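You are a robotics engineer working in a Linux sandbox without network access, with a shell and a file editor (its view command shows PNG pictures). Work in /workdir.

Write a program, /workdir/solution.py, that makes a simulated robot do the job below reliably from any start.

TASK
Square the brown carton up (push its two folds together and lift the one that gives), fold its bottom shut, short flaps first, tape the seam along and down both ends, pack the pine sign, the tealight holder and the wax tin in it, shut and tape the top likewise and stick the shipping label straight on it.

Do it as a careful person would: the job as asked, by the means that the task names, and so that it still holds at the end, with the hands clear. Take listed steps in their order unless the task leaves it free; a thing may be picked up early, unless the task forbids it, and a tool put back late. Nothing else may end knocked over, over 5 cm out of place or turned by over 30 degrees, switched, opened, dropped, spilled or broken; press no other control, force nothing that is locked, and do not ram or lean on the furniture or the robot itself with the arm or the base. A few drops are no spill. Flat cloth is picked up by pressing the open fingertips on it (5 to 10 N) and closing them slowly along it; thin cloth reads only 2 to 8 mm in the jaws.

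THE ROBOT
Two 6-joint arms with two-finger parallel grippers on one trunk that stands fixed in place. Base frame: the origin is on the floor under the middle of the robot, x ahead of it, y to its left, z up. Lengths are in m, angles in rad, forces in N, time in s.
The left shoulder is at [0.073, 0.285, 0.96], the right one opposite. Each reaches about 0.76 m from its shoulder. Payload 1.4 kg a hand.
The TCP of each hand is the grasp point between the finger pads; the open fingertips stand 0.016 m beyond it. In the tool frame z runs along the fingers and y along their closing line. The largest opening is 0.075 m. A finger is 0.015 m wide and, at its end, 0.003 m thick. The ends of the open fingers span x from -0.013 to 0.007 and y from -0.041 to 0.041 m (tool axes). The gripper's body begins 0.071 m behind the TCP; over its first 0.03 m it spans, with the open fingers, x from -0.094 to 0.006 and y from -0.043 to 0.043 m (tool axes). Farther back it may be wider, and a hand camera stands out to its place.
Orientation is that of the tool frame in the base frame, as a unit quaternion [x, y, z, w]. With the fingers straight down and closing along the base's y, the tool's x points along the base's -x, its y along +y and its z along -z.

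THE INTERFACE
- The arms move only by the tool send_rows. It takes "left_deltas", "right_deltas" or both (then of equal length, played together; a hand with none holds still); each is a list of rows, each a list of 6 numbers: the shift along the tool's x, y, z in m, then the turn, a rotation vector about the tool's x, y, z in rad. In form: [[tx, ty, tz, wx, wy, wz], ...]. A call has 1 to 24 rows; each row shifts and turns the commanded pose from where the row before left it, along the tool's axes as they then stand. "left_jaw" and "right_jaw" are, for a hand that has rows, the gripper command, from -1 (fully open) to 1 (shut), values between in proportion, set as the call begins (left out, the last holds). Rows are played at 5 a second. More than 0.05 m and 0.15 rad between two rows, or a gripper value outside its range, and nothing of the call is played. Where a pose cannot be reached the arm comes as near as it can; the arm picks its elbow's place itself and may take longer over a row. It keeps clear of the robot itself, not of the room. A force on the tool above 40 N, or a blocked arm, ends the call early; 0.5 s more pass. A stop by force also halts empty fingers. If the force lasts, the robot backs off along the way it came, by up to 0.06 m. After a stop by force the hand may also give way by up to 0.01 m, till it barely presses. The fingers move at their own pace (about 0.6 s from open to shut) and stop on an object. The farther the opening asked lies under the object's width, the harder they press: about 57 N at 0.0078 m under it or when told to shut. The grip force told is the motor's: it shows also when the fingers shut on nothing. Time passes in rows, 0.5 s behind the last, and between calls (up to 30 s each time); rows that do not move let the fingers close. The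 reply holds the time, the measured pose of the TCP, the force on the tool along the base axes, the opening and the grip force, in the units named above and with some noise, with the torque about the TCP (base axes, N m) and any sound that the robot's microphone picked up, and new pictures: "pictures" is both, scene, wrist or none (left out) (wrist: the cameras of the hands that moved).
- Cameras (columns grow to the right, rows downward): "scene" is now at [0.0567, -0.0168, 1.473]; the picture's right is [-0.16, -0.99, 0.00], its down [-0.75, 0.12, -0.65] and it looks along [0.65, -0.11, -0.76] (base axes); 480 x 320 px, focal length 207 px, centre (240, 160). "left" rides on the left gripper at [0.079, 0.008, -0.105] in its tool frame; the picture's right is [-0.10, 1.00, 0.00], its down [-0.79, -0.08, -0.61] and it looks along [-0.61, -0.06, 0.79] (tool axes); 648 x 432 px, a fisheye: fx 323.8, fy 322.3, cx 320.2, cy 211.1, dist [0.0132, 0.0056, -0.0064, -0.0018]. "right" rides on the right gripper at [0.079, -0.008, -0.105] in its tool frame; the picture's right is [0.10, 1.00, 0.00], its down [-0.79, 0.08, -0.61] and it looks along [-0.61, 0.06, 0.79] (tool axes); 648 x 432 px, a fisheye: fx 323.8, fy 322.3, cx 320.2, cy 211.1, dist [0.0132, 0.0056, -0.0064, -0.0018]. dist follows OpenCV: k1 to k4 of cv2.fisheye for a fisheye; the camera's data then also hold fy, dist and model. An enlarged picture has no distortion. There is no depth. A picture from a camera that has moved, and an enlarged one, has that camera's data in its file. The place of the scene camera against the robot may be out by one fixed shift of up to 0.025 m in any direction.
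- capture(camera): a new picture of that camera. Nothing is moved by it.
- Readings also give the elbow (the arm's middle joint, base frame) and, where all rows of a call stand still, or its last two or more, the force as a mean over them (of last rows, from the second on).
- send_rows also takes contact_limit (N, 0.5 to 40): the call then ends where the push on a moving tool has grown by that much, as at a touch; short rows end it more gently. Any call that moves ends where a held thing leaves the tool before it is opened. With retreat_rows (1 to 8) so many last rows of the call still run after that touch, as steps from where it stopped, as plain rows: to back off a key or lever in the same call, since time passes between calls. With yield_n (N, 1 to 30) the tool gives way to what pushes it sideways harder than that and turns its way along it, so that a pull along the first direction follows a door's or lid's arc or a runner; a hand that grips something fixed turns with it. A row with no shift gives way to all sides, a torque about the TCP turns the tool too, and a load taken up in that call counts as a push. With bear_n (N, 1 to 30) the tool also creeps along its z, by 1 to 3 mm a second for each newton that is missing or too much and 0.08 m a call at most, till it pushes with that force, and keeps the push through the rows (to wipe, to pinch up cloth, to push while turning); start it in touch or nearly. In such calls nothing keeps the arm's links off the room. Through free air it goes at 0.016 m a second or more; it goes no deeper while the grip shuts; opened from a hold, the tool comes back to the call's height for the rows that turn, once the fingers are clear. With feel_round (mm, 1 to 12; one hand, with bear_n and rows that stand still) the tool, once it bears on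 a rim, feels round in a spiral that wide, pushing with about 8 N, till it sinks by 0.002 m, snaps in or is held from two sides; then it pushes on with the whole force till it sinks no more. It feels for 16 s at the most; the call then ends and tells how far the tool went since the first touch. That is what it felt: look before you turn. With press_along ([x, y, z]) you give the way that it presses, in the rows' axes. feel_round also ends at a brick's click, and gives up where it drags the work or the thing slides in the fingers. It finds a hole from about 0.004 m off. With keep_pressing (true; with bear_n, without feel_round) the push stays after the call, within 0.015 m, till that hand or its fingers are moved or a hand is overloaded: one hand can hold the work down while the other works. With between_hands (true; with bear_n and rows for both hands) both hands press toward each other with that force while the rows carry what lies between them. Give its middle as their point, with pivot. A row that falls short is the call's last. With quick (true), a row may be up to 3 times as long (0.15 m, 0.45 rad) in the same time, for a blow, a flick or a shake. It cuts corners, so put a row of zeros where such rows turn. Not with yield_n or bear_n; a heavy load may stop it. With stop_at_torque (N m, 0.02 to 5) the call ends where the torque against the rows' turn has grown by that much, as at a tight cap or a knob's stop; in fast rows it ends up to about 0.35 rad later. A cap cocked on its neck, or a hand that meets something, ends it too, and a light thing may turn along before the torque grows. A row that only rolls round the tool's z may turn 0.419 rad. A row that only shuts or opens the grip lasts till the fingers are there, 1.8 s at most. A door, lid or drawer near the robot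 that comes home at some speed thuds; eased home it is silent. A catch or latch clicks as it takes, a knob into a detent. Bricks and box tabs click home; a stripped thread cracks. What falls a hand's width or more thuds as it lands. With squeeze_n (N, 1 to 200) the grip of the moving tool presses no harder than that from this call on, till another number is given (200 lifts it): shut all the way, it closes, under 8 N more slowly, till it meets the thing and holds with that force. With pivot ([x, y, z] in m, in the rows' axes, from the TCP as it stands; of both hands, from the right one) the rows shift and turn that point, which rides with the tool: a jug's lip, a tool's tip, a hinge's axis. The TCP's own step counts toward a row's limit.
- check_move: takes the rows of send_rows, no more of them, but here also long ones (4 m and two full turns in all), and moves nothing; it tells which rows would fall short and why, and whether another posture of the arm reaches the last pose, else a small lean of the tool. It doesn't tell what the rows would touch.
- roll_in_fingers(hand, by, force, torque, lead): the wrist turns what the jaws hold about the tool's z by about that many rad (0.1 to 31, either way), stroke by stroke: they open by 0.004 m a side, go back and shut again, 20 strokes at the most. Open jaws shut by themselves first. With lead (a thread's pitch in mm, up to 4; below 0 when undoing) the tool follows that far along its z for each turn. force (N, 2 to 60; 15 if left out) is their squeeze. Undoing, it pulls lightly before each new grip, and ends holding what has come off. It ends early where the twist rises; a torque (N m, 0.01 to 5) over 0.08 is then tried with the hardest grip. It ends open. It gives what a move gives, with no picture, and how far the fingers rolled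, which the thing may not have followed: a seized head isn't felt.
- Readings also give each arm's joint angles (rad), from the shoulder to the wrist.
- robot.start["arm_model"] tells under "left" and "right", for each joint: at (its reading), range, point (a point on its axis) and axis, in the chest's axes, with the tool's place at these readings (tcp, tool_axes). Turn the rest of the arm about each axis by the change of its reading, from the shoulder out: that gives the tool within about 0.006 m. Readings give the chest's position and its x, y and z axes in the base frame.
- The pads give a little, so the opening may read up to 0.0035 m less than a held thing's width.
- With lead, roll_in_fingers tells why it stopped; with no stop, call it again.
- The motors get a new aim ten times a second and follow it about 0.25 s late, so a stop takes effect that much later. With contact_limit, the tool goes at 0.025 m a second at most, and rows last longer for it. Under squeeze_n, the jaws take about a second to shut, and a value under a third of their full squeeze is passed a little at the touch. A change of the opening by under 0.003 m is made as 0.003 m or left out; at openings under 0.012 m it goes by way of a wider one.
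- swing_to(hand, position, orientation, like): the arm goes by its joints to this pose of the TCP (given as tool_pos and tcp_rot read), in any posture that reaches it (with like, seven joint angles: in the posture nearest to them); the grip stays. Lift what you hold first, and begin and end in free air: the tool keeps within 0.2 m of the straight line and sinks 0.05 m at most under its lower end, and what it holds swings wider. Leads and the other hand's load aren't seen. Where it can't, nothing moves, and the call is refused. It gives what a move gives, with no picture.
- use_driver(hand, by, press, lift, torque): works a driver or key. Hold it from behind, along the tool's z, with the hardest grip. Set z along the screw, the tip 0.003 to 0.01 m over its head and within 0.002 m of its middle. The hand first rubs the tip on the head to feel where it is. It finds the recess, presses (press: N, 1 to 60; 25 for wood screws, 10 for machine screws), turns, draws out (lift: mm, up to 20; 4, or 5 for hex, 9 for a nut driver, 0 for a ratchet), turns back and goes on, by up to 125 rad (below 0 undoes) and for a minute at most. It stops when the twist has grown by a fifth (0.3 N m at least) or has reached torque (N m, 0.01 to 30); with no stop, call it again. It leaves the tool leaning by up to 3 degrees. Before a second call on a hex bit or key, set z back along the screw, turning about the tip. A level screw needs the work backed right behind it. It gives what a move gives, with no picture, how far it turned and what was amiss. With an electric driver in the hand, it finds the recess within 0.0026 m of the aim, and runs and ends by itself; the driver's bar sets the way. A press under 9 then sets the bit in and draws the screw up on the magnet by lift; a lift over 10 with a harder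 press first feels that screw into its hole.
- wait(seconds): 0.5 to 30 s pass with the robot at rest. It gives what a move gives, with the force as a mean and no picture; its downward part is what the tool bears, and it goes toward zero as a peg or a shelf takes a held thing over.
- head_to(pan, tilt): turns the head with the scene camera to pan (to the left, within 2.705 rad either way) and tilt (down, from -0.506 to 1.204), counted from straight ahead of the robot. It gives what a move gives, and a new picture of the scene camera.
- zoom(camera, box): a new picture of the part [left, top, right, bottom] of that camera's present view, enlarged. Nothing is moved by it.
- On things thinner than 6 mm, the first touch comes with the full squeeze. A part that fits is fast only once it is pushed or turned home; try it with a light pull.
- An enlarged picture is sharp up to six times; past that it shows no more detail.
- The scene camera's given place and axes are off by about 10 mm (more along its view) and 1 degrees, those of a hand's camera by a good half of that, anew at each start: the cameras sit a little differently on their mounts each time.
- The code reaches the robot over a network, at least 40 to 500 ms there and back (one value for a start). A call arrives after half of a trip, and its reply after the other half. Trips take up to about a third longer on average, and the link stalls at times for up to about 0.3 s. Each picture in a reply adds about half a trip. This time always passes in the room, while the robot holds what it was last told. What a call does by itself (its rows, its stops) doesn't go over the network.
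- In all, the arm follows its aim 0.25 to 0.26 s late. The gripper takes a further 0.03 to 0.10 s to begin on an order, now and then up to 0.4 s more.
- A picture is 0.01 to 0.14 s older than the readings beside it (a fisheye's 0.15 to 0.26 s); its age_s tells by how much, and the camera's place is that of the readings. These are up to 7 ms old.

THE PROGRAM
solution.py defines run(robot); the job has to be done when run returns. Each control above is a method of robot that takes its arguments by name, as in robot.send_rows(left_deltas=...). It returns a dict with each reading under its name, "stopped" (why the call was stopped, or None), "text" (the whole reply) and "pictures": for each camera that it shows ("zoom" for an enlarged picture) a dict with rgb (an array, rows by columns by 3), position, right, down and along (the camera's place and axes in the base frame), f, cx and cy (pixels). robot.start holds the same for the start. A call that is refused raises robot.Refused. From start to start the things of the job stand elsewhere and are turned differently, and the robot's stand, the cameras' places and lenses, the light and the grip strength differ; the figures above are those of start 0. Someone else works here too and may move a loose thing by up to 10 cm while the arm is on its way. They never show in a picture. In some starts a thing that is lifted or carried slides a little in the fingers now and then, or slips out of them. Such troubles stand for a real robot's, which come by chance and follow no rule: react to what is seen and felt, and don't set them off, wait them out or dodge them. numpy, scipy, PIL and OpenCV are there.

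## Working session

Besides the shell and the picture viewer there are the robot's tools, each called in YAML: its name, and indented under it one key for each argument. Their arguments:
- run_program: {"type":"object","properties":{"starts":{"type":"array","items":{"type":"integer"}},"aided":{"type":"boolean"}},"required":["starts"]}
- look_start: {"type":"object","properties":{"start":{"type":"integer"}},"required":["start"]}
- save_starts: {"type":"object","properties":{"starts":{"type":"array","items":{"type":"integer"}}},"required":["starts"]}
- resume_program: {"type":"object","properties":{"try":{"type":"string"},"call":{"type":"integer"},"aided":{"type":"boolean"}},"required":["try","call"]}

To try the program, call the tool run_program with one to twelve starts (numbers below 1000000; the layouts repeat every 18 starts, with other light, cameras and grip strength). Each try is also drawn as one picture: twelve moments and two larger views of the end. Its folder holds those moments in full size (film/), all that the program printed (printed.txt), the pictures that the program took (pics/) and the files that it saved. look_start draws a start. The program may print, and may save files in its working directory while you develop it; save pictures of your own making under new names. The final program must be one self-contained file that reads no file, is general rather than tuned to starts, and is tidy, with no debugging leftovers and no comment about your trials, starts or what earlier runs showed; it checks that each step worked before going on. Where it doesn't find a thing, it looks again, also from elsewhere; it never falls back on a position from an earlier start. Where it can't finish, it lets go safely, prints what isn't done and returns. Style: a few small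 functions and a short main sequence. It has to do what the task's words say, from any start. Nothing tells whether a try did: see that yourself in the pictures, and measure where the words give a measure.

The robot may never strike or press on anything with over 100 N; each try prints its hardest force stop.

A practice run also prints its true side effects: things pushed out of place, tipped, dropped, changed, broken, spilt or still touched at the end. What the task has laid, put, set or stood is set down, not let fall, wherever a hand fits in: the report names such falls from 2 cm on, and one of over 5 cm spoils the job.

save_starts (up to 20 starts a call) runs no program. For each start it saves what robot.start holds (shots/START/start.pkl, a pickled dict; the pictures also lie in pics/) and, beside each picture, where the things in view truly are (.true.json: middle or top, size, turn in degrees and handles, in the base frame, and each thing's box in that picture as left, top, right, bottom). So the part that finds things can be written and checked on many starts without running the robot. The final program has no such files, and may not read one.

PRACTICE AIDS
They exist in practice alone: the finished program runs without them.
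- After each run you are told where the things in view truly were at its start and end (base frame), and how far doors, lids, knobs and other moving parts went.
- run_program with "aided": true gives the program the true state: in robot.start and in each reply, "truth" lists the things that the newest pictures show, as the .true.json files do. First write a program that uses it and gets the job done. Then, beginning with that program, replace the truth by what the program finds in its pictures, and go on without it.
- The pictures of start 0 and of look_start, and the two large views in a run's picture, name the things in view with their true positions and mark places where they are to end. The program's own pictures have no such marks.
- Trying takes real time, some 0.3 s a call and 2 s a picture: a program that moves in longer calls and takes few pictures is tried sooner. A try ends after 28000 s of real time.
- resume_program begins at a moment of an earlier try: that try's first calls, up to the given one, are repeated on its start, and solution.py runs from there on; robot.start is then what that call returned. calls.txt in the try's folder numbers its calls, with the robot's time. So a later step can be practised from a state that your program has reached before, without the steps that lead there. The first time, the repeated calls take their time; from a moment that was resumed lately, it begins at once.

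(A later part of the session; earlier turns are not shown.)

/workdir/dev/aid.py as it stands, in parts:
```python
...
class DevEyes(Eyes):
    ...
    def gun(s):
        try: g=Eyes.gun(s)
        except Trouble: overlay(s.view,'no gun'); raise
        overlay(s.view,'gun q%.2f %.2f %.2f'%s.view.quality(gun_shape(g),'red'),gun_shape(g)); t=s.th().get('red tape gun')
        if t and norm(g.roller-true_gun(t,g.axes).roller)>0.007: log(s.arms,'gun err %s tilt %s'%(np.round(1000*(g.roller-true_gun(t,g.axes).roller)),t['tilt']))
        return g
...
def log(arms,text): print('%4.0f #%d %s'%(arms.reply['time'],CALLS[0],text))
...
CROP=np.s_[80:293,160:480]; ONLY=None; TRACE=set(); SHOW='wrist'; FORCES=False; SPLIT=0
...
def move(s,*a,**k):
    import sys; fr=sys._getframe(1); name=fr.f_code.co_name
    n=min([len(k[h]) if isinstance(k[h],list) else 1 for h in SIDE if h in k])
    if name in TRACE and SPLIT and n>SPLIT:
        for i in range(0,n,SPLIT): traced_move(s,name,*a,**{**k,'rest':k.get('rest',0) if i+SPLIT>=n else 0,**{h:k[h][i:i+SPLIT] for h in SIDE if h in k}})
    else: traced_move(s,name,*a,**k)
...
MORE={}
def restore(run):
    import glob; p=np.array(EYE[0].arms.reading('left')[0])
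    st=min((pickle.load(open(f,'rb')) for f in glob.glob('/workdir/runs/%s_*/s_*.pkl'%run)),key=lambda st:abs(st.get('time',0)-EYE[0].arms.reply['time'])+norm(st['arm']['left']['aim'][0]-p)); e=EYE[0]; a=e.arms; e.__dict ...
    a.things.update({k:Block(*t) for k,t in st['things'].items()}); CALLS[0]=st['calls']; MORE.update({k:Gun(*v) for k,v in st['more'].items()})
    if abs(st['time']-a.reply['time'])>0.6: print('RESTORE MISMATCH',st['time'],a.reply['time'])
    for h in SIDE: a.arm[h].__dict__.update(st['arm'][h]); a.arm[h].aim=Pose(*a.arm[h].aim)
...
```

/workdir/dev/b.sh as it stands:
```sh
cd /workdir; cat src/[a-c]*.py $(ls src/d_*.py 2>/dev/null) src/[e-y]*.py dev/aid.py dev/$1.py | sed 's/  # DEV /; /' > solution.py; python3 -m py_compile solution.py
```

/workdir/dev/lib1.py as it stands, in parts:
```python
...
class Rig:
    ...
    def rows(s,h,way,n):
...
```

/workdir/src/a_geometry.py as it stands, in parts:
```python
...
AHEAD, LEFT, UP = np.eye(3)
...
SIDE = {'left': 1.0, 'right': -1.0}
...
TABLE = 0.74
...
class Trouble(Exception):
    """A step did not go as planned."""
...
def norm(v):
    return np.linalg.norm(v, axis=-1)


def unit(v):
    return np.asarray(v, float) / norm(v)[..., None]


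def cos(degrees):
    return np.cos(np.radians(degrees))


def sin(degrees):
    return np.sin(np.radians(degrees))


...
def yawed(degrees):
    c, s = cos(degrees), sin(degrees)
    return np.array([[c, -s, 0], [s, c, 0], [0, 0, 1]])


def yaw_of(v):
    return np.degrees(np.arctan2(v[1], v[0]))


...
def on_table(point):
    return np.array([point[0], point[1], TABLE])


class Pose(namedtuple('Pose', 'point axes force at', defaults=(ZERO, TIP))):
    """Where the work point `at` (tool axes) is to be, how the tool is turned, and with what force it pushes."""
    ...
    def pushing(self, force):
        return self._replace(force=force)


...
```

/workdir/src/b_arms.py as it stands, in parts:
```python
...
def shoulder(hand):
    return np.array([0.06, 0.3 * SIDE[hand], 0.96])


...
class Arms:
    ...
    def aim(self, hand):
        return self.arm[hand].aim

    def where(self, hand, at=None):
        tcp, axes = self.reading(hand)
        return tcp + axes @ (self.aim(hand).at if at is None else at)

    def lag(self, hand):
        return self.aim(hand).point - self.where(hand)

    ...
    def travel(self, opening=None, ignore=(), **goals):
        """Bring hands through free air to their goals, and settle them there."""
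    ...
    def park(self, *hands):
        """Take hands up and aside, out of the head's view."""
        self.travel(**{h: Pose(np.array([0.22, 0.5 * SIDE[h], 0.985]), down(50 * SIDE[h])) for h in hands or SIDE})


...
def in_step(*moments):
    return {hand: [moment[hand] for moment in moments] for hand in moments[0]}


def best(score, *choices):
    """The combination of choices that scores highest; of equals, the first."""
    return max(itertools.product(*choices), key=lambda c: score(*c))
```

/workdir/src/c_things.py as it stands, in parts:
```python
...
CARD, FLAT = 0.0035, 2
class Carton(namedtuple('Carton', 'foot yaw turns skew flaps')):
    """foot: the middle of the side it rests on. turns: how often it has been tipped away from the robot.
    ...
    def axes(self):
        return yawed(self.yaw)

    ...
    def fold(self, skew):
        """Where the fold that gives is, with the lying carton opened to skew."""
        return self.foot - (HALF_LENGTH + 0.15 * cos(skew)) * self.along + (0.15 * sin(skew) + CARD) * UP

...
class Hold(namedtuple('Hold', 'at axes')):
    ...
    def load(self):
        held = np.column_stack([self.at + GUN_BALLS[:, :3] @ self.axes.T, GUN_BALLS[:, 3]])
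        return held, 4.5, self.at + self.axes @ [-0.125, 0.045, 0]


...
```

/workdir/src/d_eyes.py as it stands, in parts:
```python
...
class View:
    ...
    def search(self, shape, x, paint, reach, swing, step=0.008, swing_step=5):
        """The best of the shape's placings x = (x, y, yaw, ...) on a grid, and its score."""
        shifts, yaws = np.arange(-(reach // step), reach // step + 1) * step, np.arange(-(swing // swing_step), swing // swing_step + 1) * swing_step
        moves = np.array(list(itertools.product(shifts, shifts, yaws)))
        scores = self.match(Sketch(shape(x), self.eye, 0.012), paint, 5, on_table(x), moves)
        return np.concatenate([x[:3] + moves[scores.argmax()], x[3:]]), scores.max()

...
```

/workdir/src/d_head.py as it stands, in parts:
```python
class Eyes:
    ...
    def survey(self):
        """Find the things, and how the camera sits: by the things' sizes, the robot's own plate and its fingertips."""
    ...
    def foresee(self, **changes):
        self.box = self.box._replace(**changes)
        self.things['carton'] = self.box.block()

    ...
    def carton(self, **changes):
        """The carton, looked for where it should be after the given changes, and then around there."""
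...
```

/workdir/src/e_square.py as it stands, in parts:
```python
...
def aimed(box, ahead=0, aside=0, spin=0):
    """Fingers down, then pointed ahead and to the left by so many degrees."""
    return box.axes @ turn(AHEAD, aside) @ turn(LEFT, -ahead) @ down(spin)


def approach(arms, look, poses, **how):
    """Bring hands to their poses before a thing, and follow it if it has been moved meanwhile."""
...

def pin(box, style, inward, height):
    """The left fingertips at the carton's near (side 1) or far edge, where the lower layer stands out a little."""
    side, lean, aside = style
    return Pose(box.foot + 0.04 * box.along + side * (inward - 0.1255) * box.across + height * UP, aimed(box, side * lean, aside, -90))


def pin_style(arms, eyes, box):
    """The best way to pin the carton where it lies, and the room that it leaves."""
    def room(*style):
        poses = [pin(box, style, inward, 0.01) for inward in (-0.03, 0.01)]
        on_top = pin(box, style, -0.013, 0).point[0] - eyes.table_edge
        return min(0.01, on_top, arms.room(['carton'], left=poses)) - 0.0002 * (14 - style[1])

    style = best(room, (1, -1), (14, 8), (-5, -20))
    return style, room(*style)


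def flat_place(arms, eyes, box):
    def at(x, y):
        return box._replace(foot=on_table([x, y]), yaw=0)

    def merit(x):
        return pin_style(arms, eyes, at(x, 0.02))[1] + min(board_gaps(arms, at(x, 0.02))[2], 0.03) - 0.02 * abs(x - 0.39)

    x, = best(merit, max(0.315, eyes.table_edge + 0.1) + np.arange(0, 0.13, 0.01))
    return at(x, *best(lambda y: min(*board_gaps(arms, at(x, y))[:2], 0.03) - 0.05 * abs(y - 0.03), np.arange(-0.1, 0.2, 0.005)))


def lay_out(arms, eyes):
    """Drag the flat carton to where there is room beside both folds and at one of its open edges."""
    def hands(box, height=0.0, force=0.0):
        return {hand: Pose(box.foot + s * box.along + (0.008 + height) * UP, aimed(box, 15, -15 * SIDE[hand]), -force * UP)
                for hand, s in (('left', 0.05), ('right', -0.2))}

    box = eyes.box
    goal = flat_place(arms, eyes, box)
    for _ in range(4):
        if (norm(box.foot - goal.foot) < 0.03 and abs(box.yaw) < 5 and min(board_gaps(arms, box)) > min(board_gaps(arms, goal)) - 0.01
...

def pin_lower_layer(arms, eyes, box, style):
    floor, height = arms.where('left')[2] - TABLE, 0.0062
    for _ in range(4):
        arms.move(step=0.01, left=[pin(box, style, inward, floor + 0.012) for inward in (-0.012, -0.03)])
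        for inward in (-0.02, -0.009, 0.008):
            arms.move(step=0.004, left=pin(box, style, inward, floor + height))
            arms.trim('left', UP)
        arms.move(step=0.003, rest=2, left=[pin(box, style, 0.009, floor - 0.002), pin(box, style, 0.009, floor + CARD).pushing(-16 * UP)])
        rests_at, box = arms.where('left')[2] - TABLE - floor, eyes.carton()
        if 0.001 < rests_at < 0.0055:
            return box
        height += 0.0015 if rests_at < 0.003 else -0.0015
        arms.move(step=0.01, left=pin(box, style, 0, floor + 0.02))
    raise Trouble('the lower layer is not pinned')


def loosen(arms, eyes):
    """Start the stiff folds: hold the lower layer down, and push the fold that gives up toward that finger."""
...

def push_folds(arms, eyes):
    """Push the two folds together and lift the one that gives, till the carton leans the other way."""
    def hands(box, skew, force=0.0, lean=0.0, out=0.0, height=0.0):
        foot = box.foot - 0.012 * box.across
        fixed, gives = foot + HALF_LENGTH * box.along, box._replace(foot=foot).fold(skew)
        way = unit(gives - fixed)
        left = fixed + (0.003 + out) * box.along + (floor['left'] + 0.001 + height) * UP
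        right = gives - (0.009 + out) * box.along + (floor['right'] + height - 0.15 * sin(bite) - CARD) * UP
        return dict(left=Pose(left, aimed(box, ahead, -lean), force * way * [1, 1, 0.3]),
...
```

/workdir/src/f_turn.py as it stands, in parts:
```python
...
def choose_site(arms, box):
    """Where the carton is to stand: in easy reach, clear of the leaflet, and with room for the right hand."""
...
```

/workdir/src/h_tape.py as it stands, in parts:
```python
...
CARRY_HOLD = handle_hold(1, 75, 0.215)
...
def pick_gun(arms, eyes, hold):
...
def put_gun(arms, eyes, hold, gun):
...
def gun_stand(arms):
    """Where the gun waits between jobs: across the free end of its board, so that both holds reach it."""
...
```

resume_program:
  try: "083_start4"
  call: 45
  aided: true

```text
start 4: the program ran to its end; ended at 141 s after 38 calls; force stops 0; side effects: none; picture: runs/089_start4/film.png
truly, at the start (base frame, m): pine sign middle [0.517, -0.491, 0.764], turned -33.0 degrees; brown carton inside top [0.453, -0.12, 0.818], turned -94.0 degrees; tealight holder middle [0.49, -0.618, 0.775], turned -39.0 degrees; wax tin middle [0.409, -0.562, 0.769], turned -35.0 degrees; shipping label middle [0.588, 0.34, 0.83], turned -95.0 degrees; brown carton left bottom flap middle [0.415, -0.087, 0.748], turned to 0.0 degrees (shut 90.0, open 0.0); brown carton front bottom flap middle [0.409, -0.117, 0.742], turned to 0.0 degrees (shut 90.0, open 0.0); brown carton left wall middle [0.499, -0.093, 0.748], turned to 2.0 degrees (shut 90.0, open 0.0); brown carton back bottom flap middle [0.399, -0.266, 0.751], turned to 0.0 degrees (shut 90.0, open 0.0); red work board middle [0.477, -0.548, 0.747], turned -35.0 degrees; brown carton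 right bottom flap middle [0.4, -0.297, 0.744], turned to -0.0 degrees (shut 90.0, open 0.0); brown carton left top flap middle [0.584, -0.099, 0.748], turned to 0.0 degrees (shut 90.0, open 0.0); brown carton back wall middle [0.487, -0.272, 0.751], turned to 178.0 degrees (shut 90.0, open 0.0); red tape gun middle [0.504, 0.207, 0.784], turned -5.0 degrees; black work board middle [0.516, 0.274, 0.747], turned -95.0 degrees
truly, at the end (base frame, m): brown carton middle [0.453, -0.004, 0.742], turned -92.0 degrees; pine sign middle [0.517, -0.491, 0.764], turned -33.0 degrees; brown carton inside top [0.408, -0.002, 0.819], turned -92.0 degrees; shipping label middle [0.588, 0.34, 0.83], turned -95.0 degrees; brown carton left bottom flap middle [0.369, 0.031, 0.754], turned to -1.3 degrees (shut 90.0, open 0.0); brown carton front bottom flap middle [0.364, 0.0, 0.742], turned to -0.4 degrees (shut 90.0, open 0.0); brown carton right bottom flap middle [0.36, -0.18, 0.749], turned to 0.7 degrees (shut 90.0, open 0.0); brown carton back bottom flap middle [0.357, -0.149, 0.76], turned to -1.3 degrees (shut 90.0, open 0.0); brown carton left wall middle [0.454, 0.027, 0.753], turned to 5.2 degrees (shut 90.0, open 0.0); brown carton back wall middle [0.446, -0.153, 0.759], turned to 174.8 degrees (shut 90.0, open 0.0); brown carton back top flap middle [0.535, -0.157, 0.759], turned to 0.0 degrees (shut 90.0, open 0.0); brown carton left top flap middle [0.539, 0.023, 0.752], turned to -0.0 degrees (shut 90.0, open 0.0); brown carton front top flap middle [0.541, -0.007, 0.742], turned to 0.6 degrees (shut 90.0, open 0.0); red work board middle [0.477, -0.548, 0.747], turned -35.0 degrees; black work board middle [0.516, 0.274, 0.747], turned -95.0 degrees; red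 tape gun middle [0.435, 0.408, 0.784], turned -78.0 degrees
truly, parts that move: brown carton left bottom flap turns from 90 (shut) to 0 (open) degrees: 0 at the start, -1.3 to 4.7 on the way, -1.3 at the end; brown carton front bottom flap turns from 90 (shut) to 0 (open) degrees: 0 at the start, -3.5 to 0.1 on the way, -0.4 at the end; brown carton left wall turns from 90 (shut) to 0 (open) degrees: 2 at the start, 2 to 19.2 on the way, 5.2 at the end; brown carton back bottom flap turns from 90 (shut) to 0 (open) degrees: 0 at the start, -1.4 to 0 on the way, -1.3 at the end; brown carton right bottom flap turns from 90 (shut) to 0 (open) degrees: -0 at the start, -0 to 1.4 on the way, 0.7 at the end; brown carton left top flap turns from 90 (shut) to 0 (open) degrees: 0 at the start, 0 to 0 on the way, -0 at the end; brown carton back wall turns from 90 (shut) to 0 (open) degrees: 178 at the start, 160.8 to 178 on the way, 174.8 at the end; brown carton back top flap turns from 90 (shut) to 0 (open) degrees: 0 at the start, 0 to 0 on the way, 0 at the end
  89 #45 > loosen
  89 #46 BOX 0 (0.450 -0.006) y-1 a2
  99 #51  .loose L(-1 0 -13)F(-2 1 13) R(1 0 -10)F(-1 0 9) T 0 (0.447 -0.003) y-1 a2
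 109 #57 BOX 0 (0.454 -0.008) y-3 a2
 113 #59  .loose R(2 3 2)F(6 -5 -2) T 0 (0.452 -0.004) y-3 a2
 116 #62  .loose L(2 3 0)F(-3 7 21) R(6 -8 -3)F(-5 0 2) T 0 (0.452 -0.004) y-3 a3
 118 #65  .loose L(2 4 0)F(-2 8 21) R(6 -10 2)F(2 -10 -4) T 0 (0.452 -0.004) y-3 a9
 121 #68  .loose L(1 4 0)F(-4 13 21) R(7 -9 4)F(1 -12 -5) T 0 (0.452 -0.004) y-3 a14 lb1 rb1
 124 #71  .loose L(1 4 0)F(-5 14 20) R(9 -7 11)F(3 -13 -8) T 0 (0.452 -0.004) y-3 a17 lb2 bb-1
 127 #74  .loose L(1 4 -1)F(-4 11 22) R(8 -1 17)F(2 -13 -9) T 0 (0.453 -0.004) y-2 a19 lb5 fb-3 bb-1
 127 #75 BOX 0 (0.456 -0.008) y-2 a20
 131 #78  .loose L(2 2 1)F(-2 4 21) R(7 -6 -1)F(1 2 3) T 0 (0.452 -0.004) y-2 a5 lb-1 bb-1
 136 #81  .loose L(-1 3 6)F(1 2 -4) R(2 -3 3)F(-1 1 -4) T 0 (0.453 -0.004) y-2 a5 lb-1 bb-1
 136 #82 BOX 0 (0.459 -0.009) y-2 a2 TRUE 0 (0.453 -0.004) y-2 a5
```

```bash
cd /workdir; python3 - <<'E'
import json,numpy as np
for i in range(18):
    th={}
    for c in ('scene','left','right'):
        for t in json.load(open(f'shots/{i}/pics/000_{c}.true.json'))['things']: th.setdefault(t['name'],t)
    t=th['brown carton inside']; a=np.radians(t['yaw']+90); f=np.array([np.cos(a),np.sin(a)]); c=np.array(t['top'][:2])+0.045*f
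    l=th.get('carton leaflet'); b=th.get('black work board')
    print(i,c.round(3),int(t['yaw']+90),l and (l['centre'],l['yaw']),b and (b['centre'][:2],b['yaw']))
    if l: L=l
print(L)
E
```

```text
0 [ 0.431 -0.094] -3 None None
1 [0.43  0.045] 0 None ([0.44, 0.335], -90.0)
2 [ 0.427 -0.121] 8 None ([0.493, 0.273], -91.0)
3 [0.393 0.064] -6 ([0.689, 0.014, 0.873], -91.0) None
4 [ 0.498 -0.123] -4 None ([0.516, 0.274], -95.0)
5 [0.446 0.055] -14 None None
6 [0.509 0.015] -17 None ([0.585, 0.377], -87.0)
7 [ 0.454 -0.022] 4 None ([0.494, 0.264], -93.0)
8 [0.357 0.091] 2 None None
9 [ 0.377 -0.008] 2 ([0.68, -0.112, 0.873], -88.0) None
10 [0.402 0.184] -6 ([0.643, 0.098, 0.873], -90.0) ([0.424, 0.48], -93.0)
11 [0.401 0.024] -7 None ([0.481, 0.349], -86.0)
12 [ 0.426 -0.045] 4 None None
13 [0.452 0.008] 10 None None
14 [ 0.33  -0.005] 0 None None
15 [ 0.305 -0.014] -2 None None
16 [0.288 0.085] 13 ([0.578, -0.021, 0.873], -90.0) ([0.382, 0.37], -85.0)
17 [0.341 0.015] 11 ([0.636, -0.088, 0.873], -88.0) None
{'name': 'carton leaflet', 'centre': [0.636, -0.088, 0.873], 'size': [0.42, 0.193, 0.265], 'yaw': -88.0, 'tilt': 0, 'foot_top_z': [0.74, 1.005], 'box': [187, 39, 311, 127]}
```

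look_start:
  start: 16

```text
time: 0.0
left_tool_pos: [0.3197, 0.0988, 0.9728]
left_tcp_rot: [0.007, 1.0, -0.01, 0.003]
left_force: [0.0, 0.0, -1.1]
left_ft_torque: [-0.02, 0.06, -0.01]
left_finger_gap: 0.075
left_grasp_force: 0.1
left_joint angles: [0.579, 0.342, 0.0, 1.45, 1.333, 1.557, 0.567]
left_elbow: [0.151, 0.2399, 1.2088]
right_tool_pos: [0.3038, -0.1382, 1.0182]
right_tcp_rot: [-0.007, 1.0, 0.009, 0.003]
right_force: [0.5, -0.9, -0.1]
right_ft_torque: [-0.05, -0.01, 0.03]
right_finger_gap: 0.075
right_grasp_force: 0.1
right_joint angles: [0.506, 0.223, 0.0, 1.422, 1.482, 1.557, 0.492]
right_elbow: [0.129, -0.2618, 1.217]
chest position: [0.0, 0.0001, 0.9601]
chest axes: [[1.0, 0.0, 0.0], [0.0, 1.0, 0.0], [0.0, 0.0, 1.0]]
head pan, tilt: [0.089, 1.105]
pictures: runs/090_start16/pics/000_scene.png, runs/090_start16/pics/000_right.png, runs/090_start16/pics/000_left.png
```

View /workdir/runs/090_start16/pics/000_scene.png

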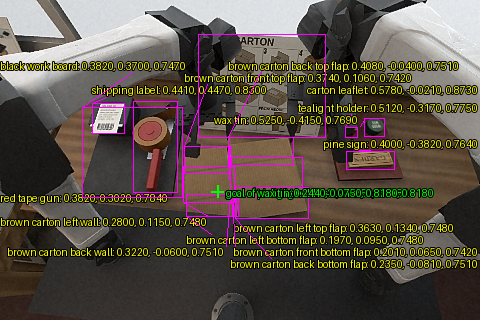

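```bash
cd /workdir; cat > dev/m2.py <<'E'
def main(arms,eyes):
    arms.park(); box=Carton(on_table([0.35,0.03]),0,0,2,(0,)*4)
    for lean,aside,spin in ((14,-5,-90),(8,-5,-90),(8,-20,-90),(8,12,-90),(8,25,-90),(8,-5,-75),(8,10,-105),(3,5,-90)):
        P=lambda x,z=0.004:Pose(np.array([x,0.07,TABLE+z]),aimed(box,lean,aside,spin))
        if (lean,aside)==(14,-5): arms.travel(left=P(0.3,0.06),opening=0)
        p,R=arms.arm['left'].command; rows=[]; xs=[0.3]+list(np.arange(0.24,0.17,-0.004))
        for x in xs:
            g=P(x); rows.append([*map(float,R.T@(g.tcp-p)),*map(float,Rot.from_matrix(R.T@g.axes).as_rotvec())]); p,R=g.tcp,g.axes
        t=arms.robot.check_move(left_deltas=rows)['text']; import re; m=re.search(r'row (\d+)',t)
        print(lean,aside,spin,'model',min(x for x in xs if arms.room(left=[P(x)])>0).round(3) if arms.room(left=[P(0.24)])>0 else None,'robot',round(xs[int(m.group(1))-2],3) if m else None,t[:110].replace('\n',' ') if lean==14 else '')
E
sh dev/b.sh m2
```

```text
(no output)
```

run_program:
  starts: [16]

```text
start 16: the program ran to its end; ended at 18 s after 14 calls; force stops 0; side effects: none; picture: runs/091_start16/film.png
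truly, at the start (base frame, m): pine sign middle [0.4, -0.382, 0.764], turned 99.0 degrees; brown carton inside top [0.244, 0.075, 0.818], turned -77.0 degrees; tealight holder middle [0.512, -0.317, 0.775], turned 93.0 degrees; wax tin middle [0.525, -0.415, 0.769], turned 97.0 degrees; shipping label middle [0.441, 0.447, 0.83], turned -85.0 degrees; brown carton left wall middle [0.28, 0.115, 0.748], turned to 2.0 degrees (shut 90.0, open 0.0); brown carton left top flap middle [0.363, 0.134, 0.748], turned to 0.0 degrees (shut 90.0, open 0.0); brown carton front top flap middle [0.374, 0.106, 0.742], turned to 0.0 degrees (shut 90.0, open 0.0); brown carton left bottom flap middle [0.197, 0.095, 0.748], turned to 0.0 degrees (shut 90.0, open 0.0); brown carton front bottom flap middle [0.201, 0.065, 0.742], turned to 0.0 degrees (shut 90.0, open 0.0); brown carton back wall middle [0.322, -0.06, 0.751], turned to 178.0 degrees (shut 90.0, open 0.0); brown carton back top flap middle [0.408, -0.04, 0.751], turned to 0.0 degrees (shut 90.0, open 0.0); brown carton back bottom flap middle [0.235, -0.081, 0.751], turned to 0.0 degrees (shut 90.0, open 0.0); red tape gun middle [0.382, 0.302, 0.784], turned 5.0 degrees; carton leaflet middle [0.578, -0.021, 0.873], turned -90.0 degrees; black work board middle [0.382, 0.37, 0.747], turned -85.0 degrees
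truly, at the end (base frame, m): pine sign middle [0.4, -0.382, 0.764], turned 99.0 degrees; brown carton inside top [0.244, 0.075, 0.818], turned -77.0 degrees; tealight holder middle [0.512, -0.317, 0.775], turned 93.0 degrees; wax tin middle [0.525, -0.415, 0.769], turned 97.0 degrees; shipping label middle [0.441, 0.447, 0.83], turned -85.0 degrees; brown carton left wall middle [0.28, 0.115, 0.748], turned to 2.0 degrees (shut 90.0, open 0.0); brown carton front bottom flap middle [0.201, 0.065, 0.742], turned to 0.0 degrees (shut 90.0, open 0.0); brown carton left bottom flap middle [0.197, 0.095, 0.748], turned to 0.0 degrees (shut 90.0, open 0.0); brown carton front top flap middle [0.374, 0.106, 0.742], turned to 0.0 degrees (shut 90.0, open 0.0); brown carton left top flap middle [0.363, 0.134, 0.748], turned to 0.0 degrees (shut 90.0, open 0.0); brown carton back wall middle [0.322, -0.06, 0.751], turned to 178.0 degrees (shut 90.0, open 0.0); brown carton back bottom flap middle [0.235, -0.081, 0.751], turned to 0.0 degrees (shut 90.0, open 0.0); brown carton back top flap middle [0.408, -0.04, 0.751], turned to 0.0 degrees (shut 90.0, open 0.0); brown carton right wall middle [0.329, -0.09, 0.744], turned to 2.0 degrees (shut 90.0, open 0.0); brown carton right bottom flap middle [0.246, -0.109, 0.744], turned to -0.0 degrees (shut 90.0, open 0.0); brown carton right top flap middle [0.411, -0.07, 0.744], turned to -0.0 degrees (shut 90.0, open 0.0)
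truly, parts that move: brown carton left wall turns from 90 (shut) to 0 (open) degrees: 2 at the start, 2 to 2 on the way, 2 at the end; brown carton left top flap turns from 90 (shut) to 0 (open) degrees: 0 at the start, 0 to 0 on the way, 0 at the end; brown carton front top flap turns from 90 (shut) to 0 (open) degrees: 0 at the start, 0 to 0 on the way, 0 at the end; brown carton left bottom flap turns from 90 (shut) to 0 (open) degrees: 0 at the start, 0 to 0 on the way, 0 at the end; brown carton front bottom flap turns from 90 (shut) to 0 (open) degrees: 0 at the start, 0 to 0 on the way, 0 at the end; brown carton back wall turns from 90 (shut) to 0 (open) degrees: 178 at the start, 178 to 178 on the way, 178 at the end; brown carton back top flap turns from 90 (shut) to 0 (open) degrees: 0 at the start, 0 to 0 on the way, 0 at the end; brown carton back bottom flap turns from 90 (shut) to 0 (open) degrees: 0 at the start, 0 to 0 on the way, 0 at the end
14 -5 -90 model 0.228 robot 0.228 left hand would fall short: row 6, 7, 8, 9, 10, 11, 12, 13, 14, 15, 16, 17, 18, 19 (row 6: the arm would meet 
8 -5 -90 model 0.224 robot 0.22 
8 -20 -90 model 0.228 robot 0.22 
8 12 -90 model 0.212 robot 0.22 
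8 25 -90 model 0.22 robot 0.22 
8 -5 -75 model 0.224 robot 0.212 
8 10 -105 model 0.224 robot 0.24 
3 5 -90 model 0.216 robot 0.212
```

```bash
cd /workdir; cat > dev/m2.py <<'E'
TRACE={'loosen','pin_lower_layer'}; SHOW='wrist'; FORCES=True; ONLY='left'; CROP=np.s_[110:270,205:445]
def main(arms,eyes):
    arms.park(); eyes.survey(); eyes.site=choose_site(arms,eyes.box); MORE['home']=eyes.gun(); MORE['stand']=stand=gun_stand(arms)
    print('site',eyes.site[:2],'stand',stand.roller[:2],round(yaw_of(stand.axes[:,0])),'edge %.3f'%eyes.table_edge,'flat',flat_place(arms,eyes,eyes.box).foot[:2],arms.things['leaflet'].middle)
    pick_gun(arms,eyes,CARRY_HOLD); put_gun(arms,eyes,CARRY_HOLD,stand); arms.park('left'); eyes.gun(); eyes.carton()
    lay_out(arms,eyes); print(pin_style(arms,eyes,eyes.box)); loosen(arms,eyes); eyes.carton()
E
sh dev/b.sh m2
```

```text
(no output)
```

run_program:
  starts: [16]
  aided: true

```text
start 16: the program ran to its end; ended at 74 s after 40 calls; force stops 0; side effects: none; picture: runs/092_start16/film.png
truly, at the start (base frame, m): pine sign middle [0.4, -0.382, 0.764], turned 99.0 degrees; brown carton inside top [0.244, 0.075, 0.818], turned -77.0 degrees; tealight holder middle [0.512, -0.317, 0.775], turned 93.0 degrees; wax tin middle [0.525, -0.415, 0.769], turned 97.0 degrees; shipping label middle [0.441, 0.447, 0.83], turned -85.0 degrees; brown carton left wall middle [0.28, 0.115, 0.748], turned to 2.0 degrees (shut 90.0, open 0.0); brown carton left top flap middle [0.363, 0.134, 0.748], turned to 0.0 degrees (shut 90.0, open 0.0); brown carton front top flap middle [0.374, 0.106, 0.742], turned to 0.0 degrees (shut 90.0, open 0.0); brown carton left bottom flap middle [0.197, 0.095, 0.748], turned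 to 0.0 degrees (shut 90.0, open 0.0); brown carton front bottom flap middle [0.201, 0.065, 0.742], turned to 0.0 degrees (shut 90.0, open 0.0); brown carton back wall middle [0.322, -0.06, 0.751], turned to 178.0 degrees (shut 90.0, open 0.0); brown carton back top flap middle [0.408, -0.04, 0.751], turned to 0.0 degrees (shut 90.0, open 0.0); brown carton back bottom flap middle [0.235, -0.081, 0.751], turned to 0.0 degrees (shut 90.0, open 0.0); red tape gun middle [0.382, 0.302, 0.784], turned 5.0 degrees; carton leaflet middle [0.578, -0.021, 0.873], turned -90.0 degrees; black work board middle [0.382, 0.37, 0.747], turned -85.0 degrees
truly, at the end (base frame, m): pine sign middle [0.4, -0.382, 0.764], turned 99.0 degrees; brown carton inside top [0.244, 0.075, 0.818], turned -77.0 degrees; tealight holder middle [0.512, -0.317, 0.775], turned 93.0 degrees; wax tin middle [0.525, -0.415, 0.769], turned 97.0 degrees; shipping label middle [0.441, 0.447, 0.83], turned -85.0 degrees; brown carton left wall middle [0.28, 0.115, 0.748], turned to 2.0 degrees (shut 90.0, open 0.0); brown carton back wall middle [0.322, -0.06, 0.751], turned to 178.0 degrees (shut 90.0, open 0.0); brown carton left bottom flap middle [0.197, 0.095, 0.748], turned to 0.0 degrees (shut 90.0, open 0.0); brown carton back bottom flap middle [0.235, -0.081, 0.751], turned to 0.0 degrees (shut 90.0, open 0.0); brown carton front bottom flap middle [0.201, 0.065, 0.742], turned to 0.0 degrees (shut 90.0, open 0.0); brown carton left top flap middle [0.363, 0.134, 0.748], turned to 0.0 degrees (shut 90.0, open 0.0); brown carton back top flap middle [0.408, -0.04, 0.751], turned to 0.0 degrees (shut 90.0, open 0.0); brown carton front top flap middle [0.374, 0.106, 0.742], turned to 0.0 degrees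 (shut 90.0, open 0.0); red tape gun middle [0.299, 0.402, 0.784], turned -64.0 degrees; carton leaflet middle [0.578, -0.021, 0.873], turned -90.0 degrees; black work board middle [0.382, 0.37, 0.747], turned -85.0 degrees
truly, parts that move: brown carton left wall turns from 90 (shut) to 0 (open) degrees: 2 at the start, 2 to 2 on the way, 2 at the end; brown carton left top flap turns from 90 (shut) to 0 (open) degrees: 0 at the start, 0 to 0 on the way, 0 at the end; brown carton front top flap turns from 90 (shut) to 0 (open) degrees: 0 at the start, 0 to 0 on the way, 0 at the end; brown carton left bottom flap turns from 90 (shut) to 0 (open) degrees: 0 at the start, 0 to 0 on the way, 0 at the end; brown carton front bottom flap turns from 90 (shut) to 0 (open) degrees: 0 at the start, 0 to 0 on the way, 0 at the end; brown carton back wall turns from 90 (shut) to 0 (open) degrees: 178 at the start, 178 to 178 on the way, 178 at the end; brown carton back top flap turns from 90 (shut) to 0 (open) degrees: 0 at the start, 0 to 0 on the way, 0 at the end; brown carton back bottom flap turns from 90 (shut) to 0 (open) degrees: 0 at the start, 0 to 0 on the way, 0 at the end
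   6 #8 BOX 0 (0.294 0.100) y13 a2 ?
   6 #9 gun err [ 5. 18.  0.] tilt 0
  24 #13 tips [  0. -21.]
  32 #19 BOX 0 (0.290 0.083) y13 a3 ?
site [0.33 0.03] stand [0.302 0.248] -70 edge 0.190 flat [0.315 0.03 ] [ 0.651 -0.024  0.81 ]
  32 #20 > pick_gun
  45 #26 > put_gun
  64 #34 gun err [ 3. -6.  0.] tilt 0
  64 #35 > lay_out
     #39 left hand  row 1 (row 1: the arm would meet the robot's body; short by 0.005 m and 0.0 rad)
  71 #39 TROUBLE the arm was stopped: out of reach
```

```bash
cd /workdir; python3 - <<'E'
s=open('src/e_square.py').read()
s=s.replace("""        return {hand: Pose(box.foot + s * box.along + (0.008 + height) * UP, aimed(box, 15, -15 * SIDE[hand]), -force * UP)
                for hand, s in (('left', 0.05), ('right', -0.2))}

    box = eyes.box
    goal = flat_place(arms, eyes, box)
""","""        axes = {hand: aimed(box, np.interp(box.foot[0], [0.33, 0.45], [3, 18]), -15 * SIDE[hand]) for hand in SIDE}
        return {hand: Pose(box.foot + ahead * box.across + s * box.along + (0.008 + height) * UP, axes[hand], -force * UP)
                for hand, s in (('left', 0.05), ('right', -0.2))}

    box = eyes.box
    goal = flat_place(arms, eyes, box)
    ahead = max(0, 0.335 - min(box.foot[0], goal.foot[0]))
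""")
open('src/e_square.py','w').write(s)
E
cat > dev/m3.py <<'E'
TRACE={'loosen','pin_lower_layer'}; SHOW='wrist'; FORCES=True; ONLY='left'; CROP=np.s_[110:270,205:445]
def main(arms,eyes):
    restore('092')
    lay_out(arms,eyes); print(pin_style(arms,eyes,eyes.box)); loosen(arms,eyes); eyes.carton()
E
sh dev/b.sh m3
```

```text
(no output)
```

resume_program:
  try: "092_start16"
  call: 35
  aided: true

```text
start 16: the program ran to its end; ended at 131 s after 54 calls; force stops 0; side effects: none; picture: runs/093_start16/film.png
truly, at the start (base frame, m): pine sign middle [0.4, -0.382, 0.764], turned 99.0 degrees; brown carton inside top [0.244, 0.075, 0.818], turned -77.0 degrees; tealight holder middle [0.512, -0.317, 0.775], turned 93.0 degrees; wax tin middle [0.525, -0.415, 0.769], turned 97.0 degrees; shipping label middle [0.441, 0.447, 0.83], turned -85.0 degrees; brown carton left wall middle [0.28, 0.115, 0.748], turned to 2.0 degrees (shut 90.0, open 0.0); brown carton left top flap middle [0.363, 0.134, 0.748], turned to 0.0 degrees (shut 90.0, open 0.0); brown carton front top flap middle [0.374, 0.106, 0.742], turned to 0.0 degrees (shut 90.0, open 0.0); brown carton left bottom flap middle [0.197, 0.095, 0.748], turned to 0.0 degrees (shut 90.0, open 0.0); brown carton front bottom flap middle [0.201, 0.065, 0.742], turned to 0.0 degrees (shut 90.0, open 0.0); brown carton back wall middle [0.322, -0.06, 0.751], turned to 178.0 degrees (shut 90.0, open 0.0); brown carton back top flap middle [0.408, -0.04, 0.751], turned to 0.0 degrees (shut 90.0, open 0.0); brown carton back bottom flap middle [0.235, -0.081, 0.751], turned to 0.0 degrees (shut 90.0, open 0.0); red tape gun middle [0.382, 0.302, 0.784], turned 5.0 degrees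; carton leaflet middle [0.578, -0.021, 0.873], turned -90.0 degrees; black work board middle [0.382, 0.37, 0.747], turned -85.0 degrees
truly, at the end (base frame, m): brown carton middle [0.296, 0.022, 0.742], turned -83.0 degrees; pine sign middle [0.4, -0.382, 0.764], turned 99.0 degrees; brown carton inside top [0.251, 0.017, 0.819], turned -83.0 degrees; tealight holder middle [0.512, -0.317, 0.775], turned 93.0 degrees; wax tin middle [0.525, -0.415, 0.769], turned 97.0 degrees; shipping label middle [0.441, 0.447, 0.83], turned -85.0 degrees; brown carton left top flap middle [0.376, 0.063, 0.749], turned to 0.3 degrees (shut 90.0, open 0.0); brown carton front top flap middle [0.384, 0.033, 0.742], turned to -0.5 degrees (shut 90.0, open 0.0); brown carton right top flap middle [0.402, -0.146, 0.745], turned to 0.1 degrees (shut 90.0, open 0.0); brown carton right wall middle [0.318, -0.157, 0.745], turned to 2.0 degrees (shut 90.0, open 0.0); brown carton back top flap middle [0.402, -0.116, 0.752], turned to -0.8 degrees (shut 90.0, open 0.0); red work board middle [0.469, -0.373, 0.747], turned 97.0 degrees; brown carton back wall middle [0.314, -0.126, 0.751], turned to 178.0 degrees (shut 90.0, open 0.0); brown carton left wall middle [0.292, 0.052, 0.748], turned to 2.0 degrees (shut 90.0, open 0.0); carton leaflet middle [0.578, -0.021, 0.873], turned -90.0 degrees; brown carton right bottom flap middle [0.234, -0.167, 0.744], turned to 0.1 degrees (shut 90.0, open 0.0)
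truly, parts that move: brown carton left wall turns from 90 (shut) to 0 (open) degrees: 2 at the start, 2 to 2.3 on the way, 2 at the end; brown carton left top flap turns from 90 (shut) to 0 (open) degrees: 0 at the start, 0 to 0.8 on the way, 0.3 at the end; brown carton front top flap turns from 90 (shut) to 0 (open) degrees: 0 at the start, -0.7 to 0.1 on the way, -0.5 at the end; brown carton left bottom flap turns from 90 (shut) to 0 (open) degrees: 0 at the start, 0 to 0 on the way, 0 at the end; brown carton front bottom flap turns from 90 (shut) to 0 (open) degrees: 0 at the start, 0 to 0.2 on the way, 0.2 at the end; brown carton back wall turns from 90 (shut) to 0 (open) degrees: 178 at the start, 177.7 to 178 on the way, 178 at the end; brown carton back top flap turns from 90 (shut) to 0 (open) degrees: 0 at the start, -0.8 to 0 on the way, -0.8 at the end; brown carton back bottom flap turns from 90 (shut) to 0 (open) degrees: 0 at the start, 0 to 0 on the way, 0 at the end
  64 #35 > lay_out
  64 #36 BOX 0 (0.290 0.083) y13 a2 ?
  77 #43 BOX 0 (0.320 0.025) y-0 a2
((-1, 8, -20), np.float64(0.005383717202824857))
  77 #43 > loosen
  86 #48  .loose L(1 3 -10)F(4 -3 8) R(2 -2 -8)F(-1 -1 9) T 0 (0.317 0.028) y-0 a2
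  88 #50  .pin_l L(-6 5 -4)F(-12 4 2) T 0 (0.317 0.028) y-0 a2
  90 #52  .pin_l L(2 -1 5)F(7 -3 -1) T 0 (0.317 0.028) y-0 a2
  91 #54  .pin_l L(-3 -3 6)F(12 -3 -2) T 0 (0.317 0.028) y-0 a2
  93 #56  .pin_l L(3 -5 4)F(10 -3 -2) T 0 (0.306 0.024) y4 a2
  96 #58  .pin_l L(3 -6 3)F(0 1 8) T 0 (0.304 0.023) y4 a2
  96 #59 BOX 0 (0.308 0.020) y4 a2
  99 #61  .pin_l L(-6 -2 -1)F(8 -4 -2) T 0 (0.301 0.023) y6 a2
 100 #63  .pin_l L(-6 1 -14)F(-10 4 0) T 0 (0.301 0.023) y6 a2
 102 #65  .pin_l L(1 -5 -5)F(8 -3 -2) T 0 (0.301 0.023) y6 a2
 103 #67  .pin_l L(3 -8 6)F(9 -4 -2) T 0 (0.301 0.023) y6 a2
 105 #69  .pin_l L(2 -7 0)F(9 -3 -3) T 0 (0.298 0.022) y7 a2
 108 #71  .pin_l L(2 -8 1)F(2 -1 8) T 0 (0.297 0.022) y7 a2
 108 #72 BOX 0 (0.301 0.019) y7 a2
 112 #73  .loose R(1 -1 -1)F(5 -2 -1)
 114 #75  .loose L(0 0 0)F(2 -1 15) R(-6 -9 -6)F(-6 -1 2) T 0 (0.297 0.022) y7 a2
 116 #77  .loose L(1 2 0)F(5 1 15) R(0 -42 -12)F(0 -1 -4) T 0 (0.296 0.022) y7 a2
 118 #79  .loose L(1 3 0)F(3 3 13) R(3 -49 -14)F(-1 -1 -4) T 0 (0.296 0.022) y7 a2
 120 #81  .loose L(1 3 0)F(1 5 12) R(3 -50 -12)F(-1 -1 -5) T 0 (0.296 0.022) y7 a2
 122 #83  .loose L(1 3 0)F(4 4 14) R(1 -50 -10)F(0 -1 -5) T 0 (0.296 0.022) y7 a2
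 125 #86  .loose L(-1 -1 1)F(4 -5 14) R(0 -14 -8)F(1 1 3) T 0 (0.296 0.022) y7 a2
 128 #88  .loose L(-2 -1 -2)F(-1 0 -4) R(-1 -4 4)F(-1 2 -4) T 0 (0.296 0.022) y7 a2
 128 #88 TROUBLE the folds did not start
```

```bash
cd /workdir; python3 - <<'E'
s=open('src/e_square.py').read()
a=s.index('def pin(box'); b=s.index('def flat_place')
s=s[:a]+'''def pin(box, style, inward, height):
    """The left fingertips at the carton's near (side 1) or far edge, where the lower layer stands out a little.
    They come inward by a swing about the shoulder, which keeps their height."""
    side, lean, aside = style
    arm = box.foot + 0.04 * box.along - 0.1255 * side * box.across - shoulder('left')
    swing = yawed(np.degrees(inward / (np.cross(UP, arm) @ box.across)) * side)
    return Pose(shoulder('left') + swing @ arm + height * UP, swing @ aimed(box, side * lean, aside, -90))


def pin_style(arms, eyes, box):
    """The best way to pin the carton where it lies, and the room that it leaves."""
    def room(*style):
        poses = [pin(box, style, inward, 0.005) for inward in (-0.022, 0.01)]
        on_top = pin(box, style, -0.014, 0).point[0] - eyes.table_edge
        return min(0.01, on_top, arms.room(['carton'], left=poses)) - 0.0002 * (14 - style[1])

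    style = best(room, (1, -1), (14, 8), (-5, -20))
    return style, room(*style)


'''+s[b:]
a=s.index('def pin_lower_layer'); b=s.index('def push_folds')
s=s[:a]+'''def pin_lower_layer(arms, eyes, style):
    """Bring the fingertips over the lower layer till they meet the upper one, and press down there."""
    hover = 0.0055
    for _ in range(4):
        box = eyes.carton()
        arms.move(step=0.008, rest=1, left=[pin(box, style, -0.015, height) for height in (0.02, -0.008)])
        floor, height = arms.where('left')[2], -0.005
        for _ in range(10):
            short = floor + hover - arms.where('left')[2]
            if short < 0.0007:
                break
            height += min(short, 0.003)
            arms.move(left=pin(box, style, -0.015, height))
        arms.move(rest=1, left=[pin(box, style, inward, height) for inward in np.linspace(-0.015, 0.007, 8)])
        came_at = arms.where('left')[2] - floor
        arms.move(step=0.003, rest=2, left=[pin(box, style, 0.009, height - 0.008), pin(box, style, 0.009, floor - TABLE + CARD).pushing(-16 * UP)])
        rests_at = arms.where('left')[2] - floor  # DEV log(arms, 'came %.4f rests %.4f' % (came_at, rests_at))
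        if 0.001 < rests_at < 0.0055:
            return eyes.carton()
        hover = np.clip(came_at + (0.0015 if rests_at < 0.003 else -0.002), 0.0045, 0.008)
        arms.move(step=0.01, left=[pin(box, style, 0.006, 0.012), pin(box, style, -0.005, 0.02)])
    raise Trouble('the lower layer is not pinned')


def loosen(arms, eyes):
    """Start the stiff folds: hold the lower layer down, and push the fold that gives up toward that finger."""
    def finger(box, skew, out=0.0, height=0.0):
        under = 0.006 * (sin(skew) * box.along + cos(skew) * UP)
        return Pose(box.fold(skew) - 0.07 * style[0] * box.across - under - out * box.along + height * UP, aimed(box, 4, 30))

    def push(skew, force, press=0.0):
        pose = finger(box, skew, 0, floor)
        way = unit(held.point - pose.point)
        return dict(left=held.pushing(-18 * UP - 0.6 * force * way * [1, 1, 0]), right=pose.pushing(force * way - press * UP))

    style = pin_style(arms, eyes, eyes.box)[0]
    approach(arms, eyes.carton, lambda box: dict(left=pin(box, style, -0.015, 0.03), right=finger(box, 0, 0.02, 0.035)), opening=0)
    box = pin_lower_layer(arms, eyes, style)
    held = Pose(arms.where('left'), arms.aim('left').axes)
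    arms.move(step=0.006, rest=1, right=[finger(box, 0, 0.012, height) for height in (0.025, -0.005)])
    floor = arms.where('right')[2] - TABLE
    arms.move(step=0.004, rest=1, right=[finger(box, 1, 0.012, floor + 0.002), finger(box, 1, -0.004, floor + 0.001)])
    arms.move(step=0.006, rest=2, **in_step(push(1, 2, 2), push(1, 8, 3)))
    for stage in ((10, 11), (17, 14), (24, 15), (31, 15)):
        arms.move(step=0.006, rest=2, **push(*stage))
        if norm(arms.lag('right')) > 0.035:
            break
    arms.move(rest=6, **{hand: arms.aim(hand) for hand in SIDE})
    arms.move(step=0.01, **in_step(push(18, 6), push(8, 1)))
    arms.move(step=0.015, left=[held, pin(box, style, -0.005, 0.06)], right=[finger(box, 0, 0.025, z) for z in (0.02, 0.05)])
    eyes.foresee(skew=FLAT)


'''+s[b:]
open('src/e_square.py','w').write(s)
E
cat > dev/m3.py <<'E'
TRACE={'loosen'}; SHOW='wrist'; FORCES=False; ONLY='left'; CROP=np.s_[110:270,205:445]
def main(arms,eyes):
    restore('093')
    print(pin_style(arms,eyes,eyes.box)); loosen(arms,eyes); eyes.carton()
E
sh dev/b.sh m3
```

```text
(no output)
```

resume_program:
  try: "093_start16"
  call: 43
  aided: true

```text
start 16: the program ran to its end; ended at 111 s after 22 calls; force stops 1, the hardest at 40 N; side effects: none; picture: runs/094_start16/film.png
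truly, at the start (base frame, m): pine sign middle [0.4, -0.382, 0.764], turned 99.0 degrees; brown carton inside top [0.244, 0.075, 0.818], turned -77.0 degrees; tealight holder middle [0.512, -0.317, 0.775], turned 93.0 degrees; wax tin middle [0.525, -0.415, 0.769], turned 97.0 degrees; shipping label middle [0.441, 0.447, 0.83], turned -85.0 degrees; brown carton left wall middle [0.28, 0.115, 0.748], turned to 2.0 degrees (shut 90.0, open 0.0); brown carton left top flap middle [0.363, 0.134, 0.748], turned to 0.0 degrees (shut 90.0, open 0.0); brown carton front top flap middle [0.374, 0.106, 0.742], turned to 0.0 degrees (shut 90.0, open 0.0); brown carton left bottom flap middle [0.197, 0.095, 0.748], turned to 0.0 degrees (shut 90.0, open 0.0); brown carton front bottom flap middle [0.201, 0.065, 0.742], turned to 0.0 degrees (shut 90.0, open 0.0); brown carton back wall middle [0.322, -0.06, 0.751], turned to 178.0 degrees (shut 90.0, open 0.0); brown carton back top flap middle [0.408, -0.04, 0.751], turned to 0.0 degrees (shut 90.0, open 0.0); brown carton back bottom flap middle [0.235, -0.081, 0.751], turned to 0.0 degrees (shut 90.0, open 0.0); red tape gun middle [0.382, 0.302, 0.784], turned 5.0 degrees; carton leaflet middle [0.578, -0.021, 0.873], turned -90.0 degrees; black work board middle [0.382, 0.37, 0.747], turned -85.0 degrees
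truly, at the end (base frame, m): brown carton middle [0.309, 0.056, 0.742], turned -88.0 degrees; pine sign middle [0.4, -0.382, 0.764], turned 99.0 degrees; brown carton inside top [0.264, 0.054, 0.819], turned -88.0 degrees; tealight holder middle [0.512, -0.317, 0.775], turned 93.0 degrees; wax tin middle [0.525, -0.415, 0.769], turned 97.0 degrees; shipping label middle [0.441, 0.447, 0.83], turned -85.0 degrees; brown carton front top flap middle [0.398, 0.059, 0.742], turned to -0.2 degrees (shut 90.0, open 0.0); brown carton left top flap middle [0.393, 0.089, 0.748], turned to 0.5 degrees (shut 90.0, open 0.0); brown carton right top flap middle [0.4, -0.121, 0.745], turned to 0.7 degrees (shut 90.0, open 0.0); brown carton right wall middle [0.315, -0.124, 0.745], turned to 2.1 degrees (shut 90.0, open 0.0); brown carton back top flap middle [0.403, -0.09, 0.751], turned to -0.3 degrees (shut 90.0, open 0.0); brown carton left wall middle [0.308, 0.086, 0.748], turned to 2.1 degrees (shut 90.0, open 0.0); carton leaflet middle [0.578, -0.021, 0.873], turned -90.0 degrees; brown carton back wall middle [0.314, -0.094, 0.751], turned to 177.9 degrees (shut 90.0, open 0.0); brown carton right bottom flap middle [0.231, -0.127, 0.744], turned to 0.1 degrees (shut 90.0, open 0.0); red work board middle [0.469, -0.373, 0.747], turned 97.0 degrees
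truly, parts that move: brown carton left wall turns from 90 (shut) to 0 (open) degrees: 2 at the start, 2 to 19 on the way, 2.1 at the end; brown carton left top flap turns from 90 (shut) to 0 (open) degrees: 0 at the start, 0 to 2.4 on the way, 0.5 at the end; brown carton front top flap turns from 90 (shut) to 0 (open) degrees: 0 at the start, -1.2 to 0.1 on the way, -0.2 at the end; brown carton left bottom flap turns from 90 (shut) to 0 (open) degrees: 0 at the start, 0 to 0 on the way, 0 at the end; brown carton front bottom flap turns from 90 (shut) to 0 (open) degrees: 0 at the start, 0 to 0 on the way, 0 at the end; brown carton back wall turns from 90 (shut) to 0 (open) degrees: 178 at the start, 161 to 178 on the way, 177.9 at the end; brown carton back top flap turns from 90 (shut) to 0 (open) degrees: 0 at the start, -0.3 to 0 on the way, -0.3 at the end; brown carton back bottom flap turns from 90 (shut) to 0 (open) degrees: 0 at the start, 0 to 0 on the way, 0 at the end
((-1, 8, -20), 0.0088)
  78 #43 > loosen
  78 #44 BOX 0 (0.320 0.025) y-0 a2
  93 #52 came 0.0063 rests 0.0026
  95 #54  .loose R(2 1 -8)
  98 #55  .loose R(0 4 1)
 100 #57  .loose L(1 2 0) R(2 -8 -2) T 0 (0.315 0.027) y-0 a2
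 102 #59  .loose L(1 2 0) R(1 -10 3) T 0 (0.315 0.027) y-0 a9
 104 #61  .loose L(1 3 -1) R(0 -10 3) T 0 (0.315 0.027) y-0 a16
 106 #63  .loose L(1 3 -1) R(0 -6 12) T 0 (0.316 0.027) y-0 a19 lt2 ft-1 rt1
 108 #64 TROUBLE the arm was stopped: stopped in row 6 (left hand): the force on the tool passed its limit at 40 N (the readings are from after the stop); the commanded pose is now the measured one
```

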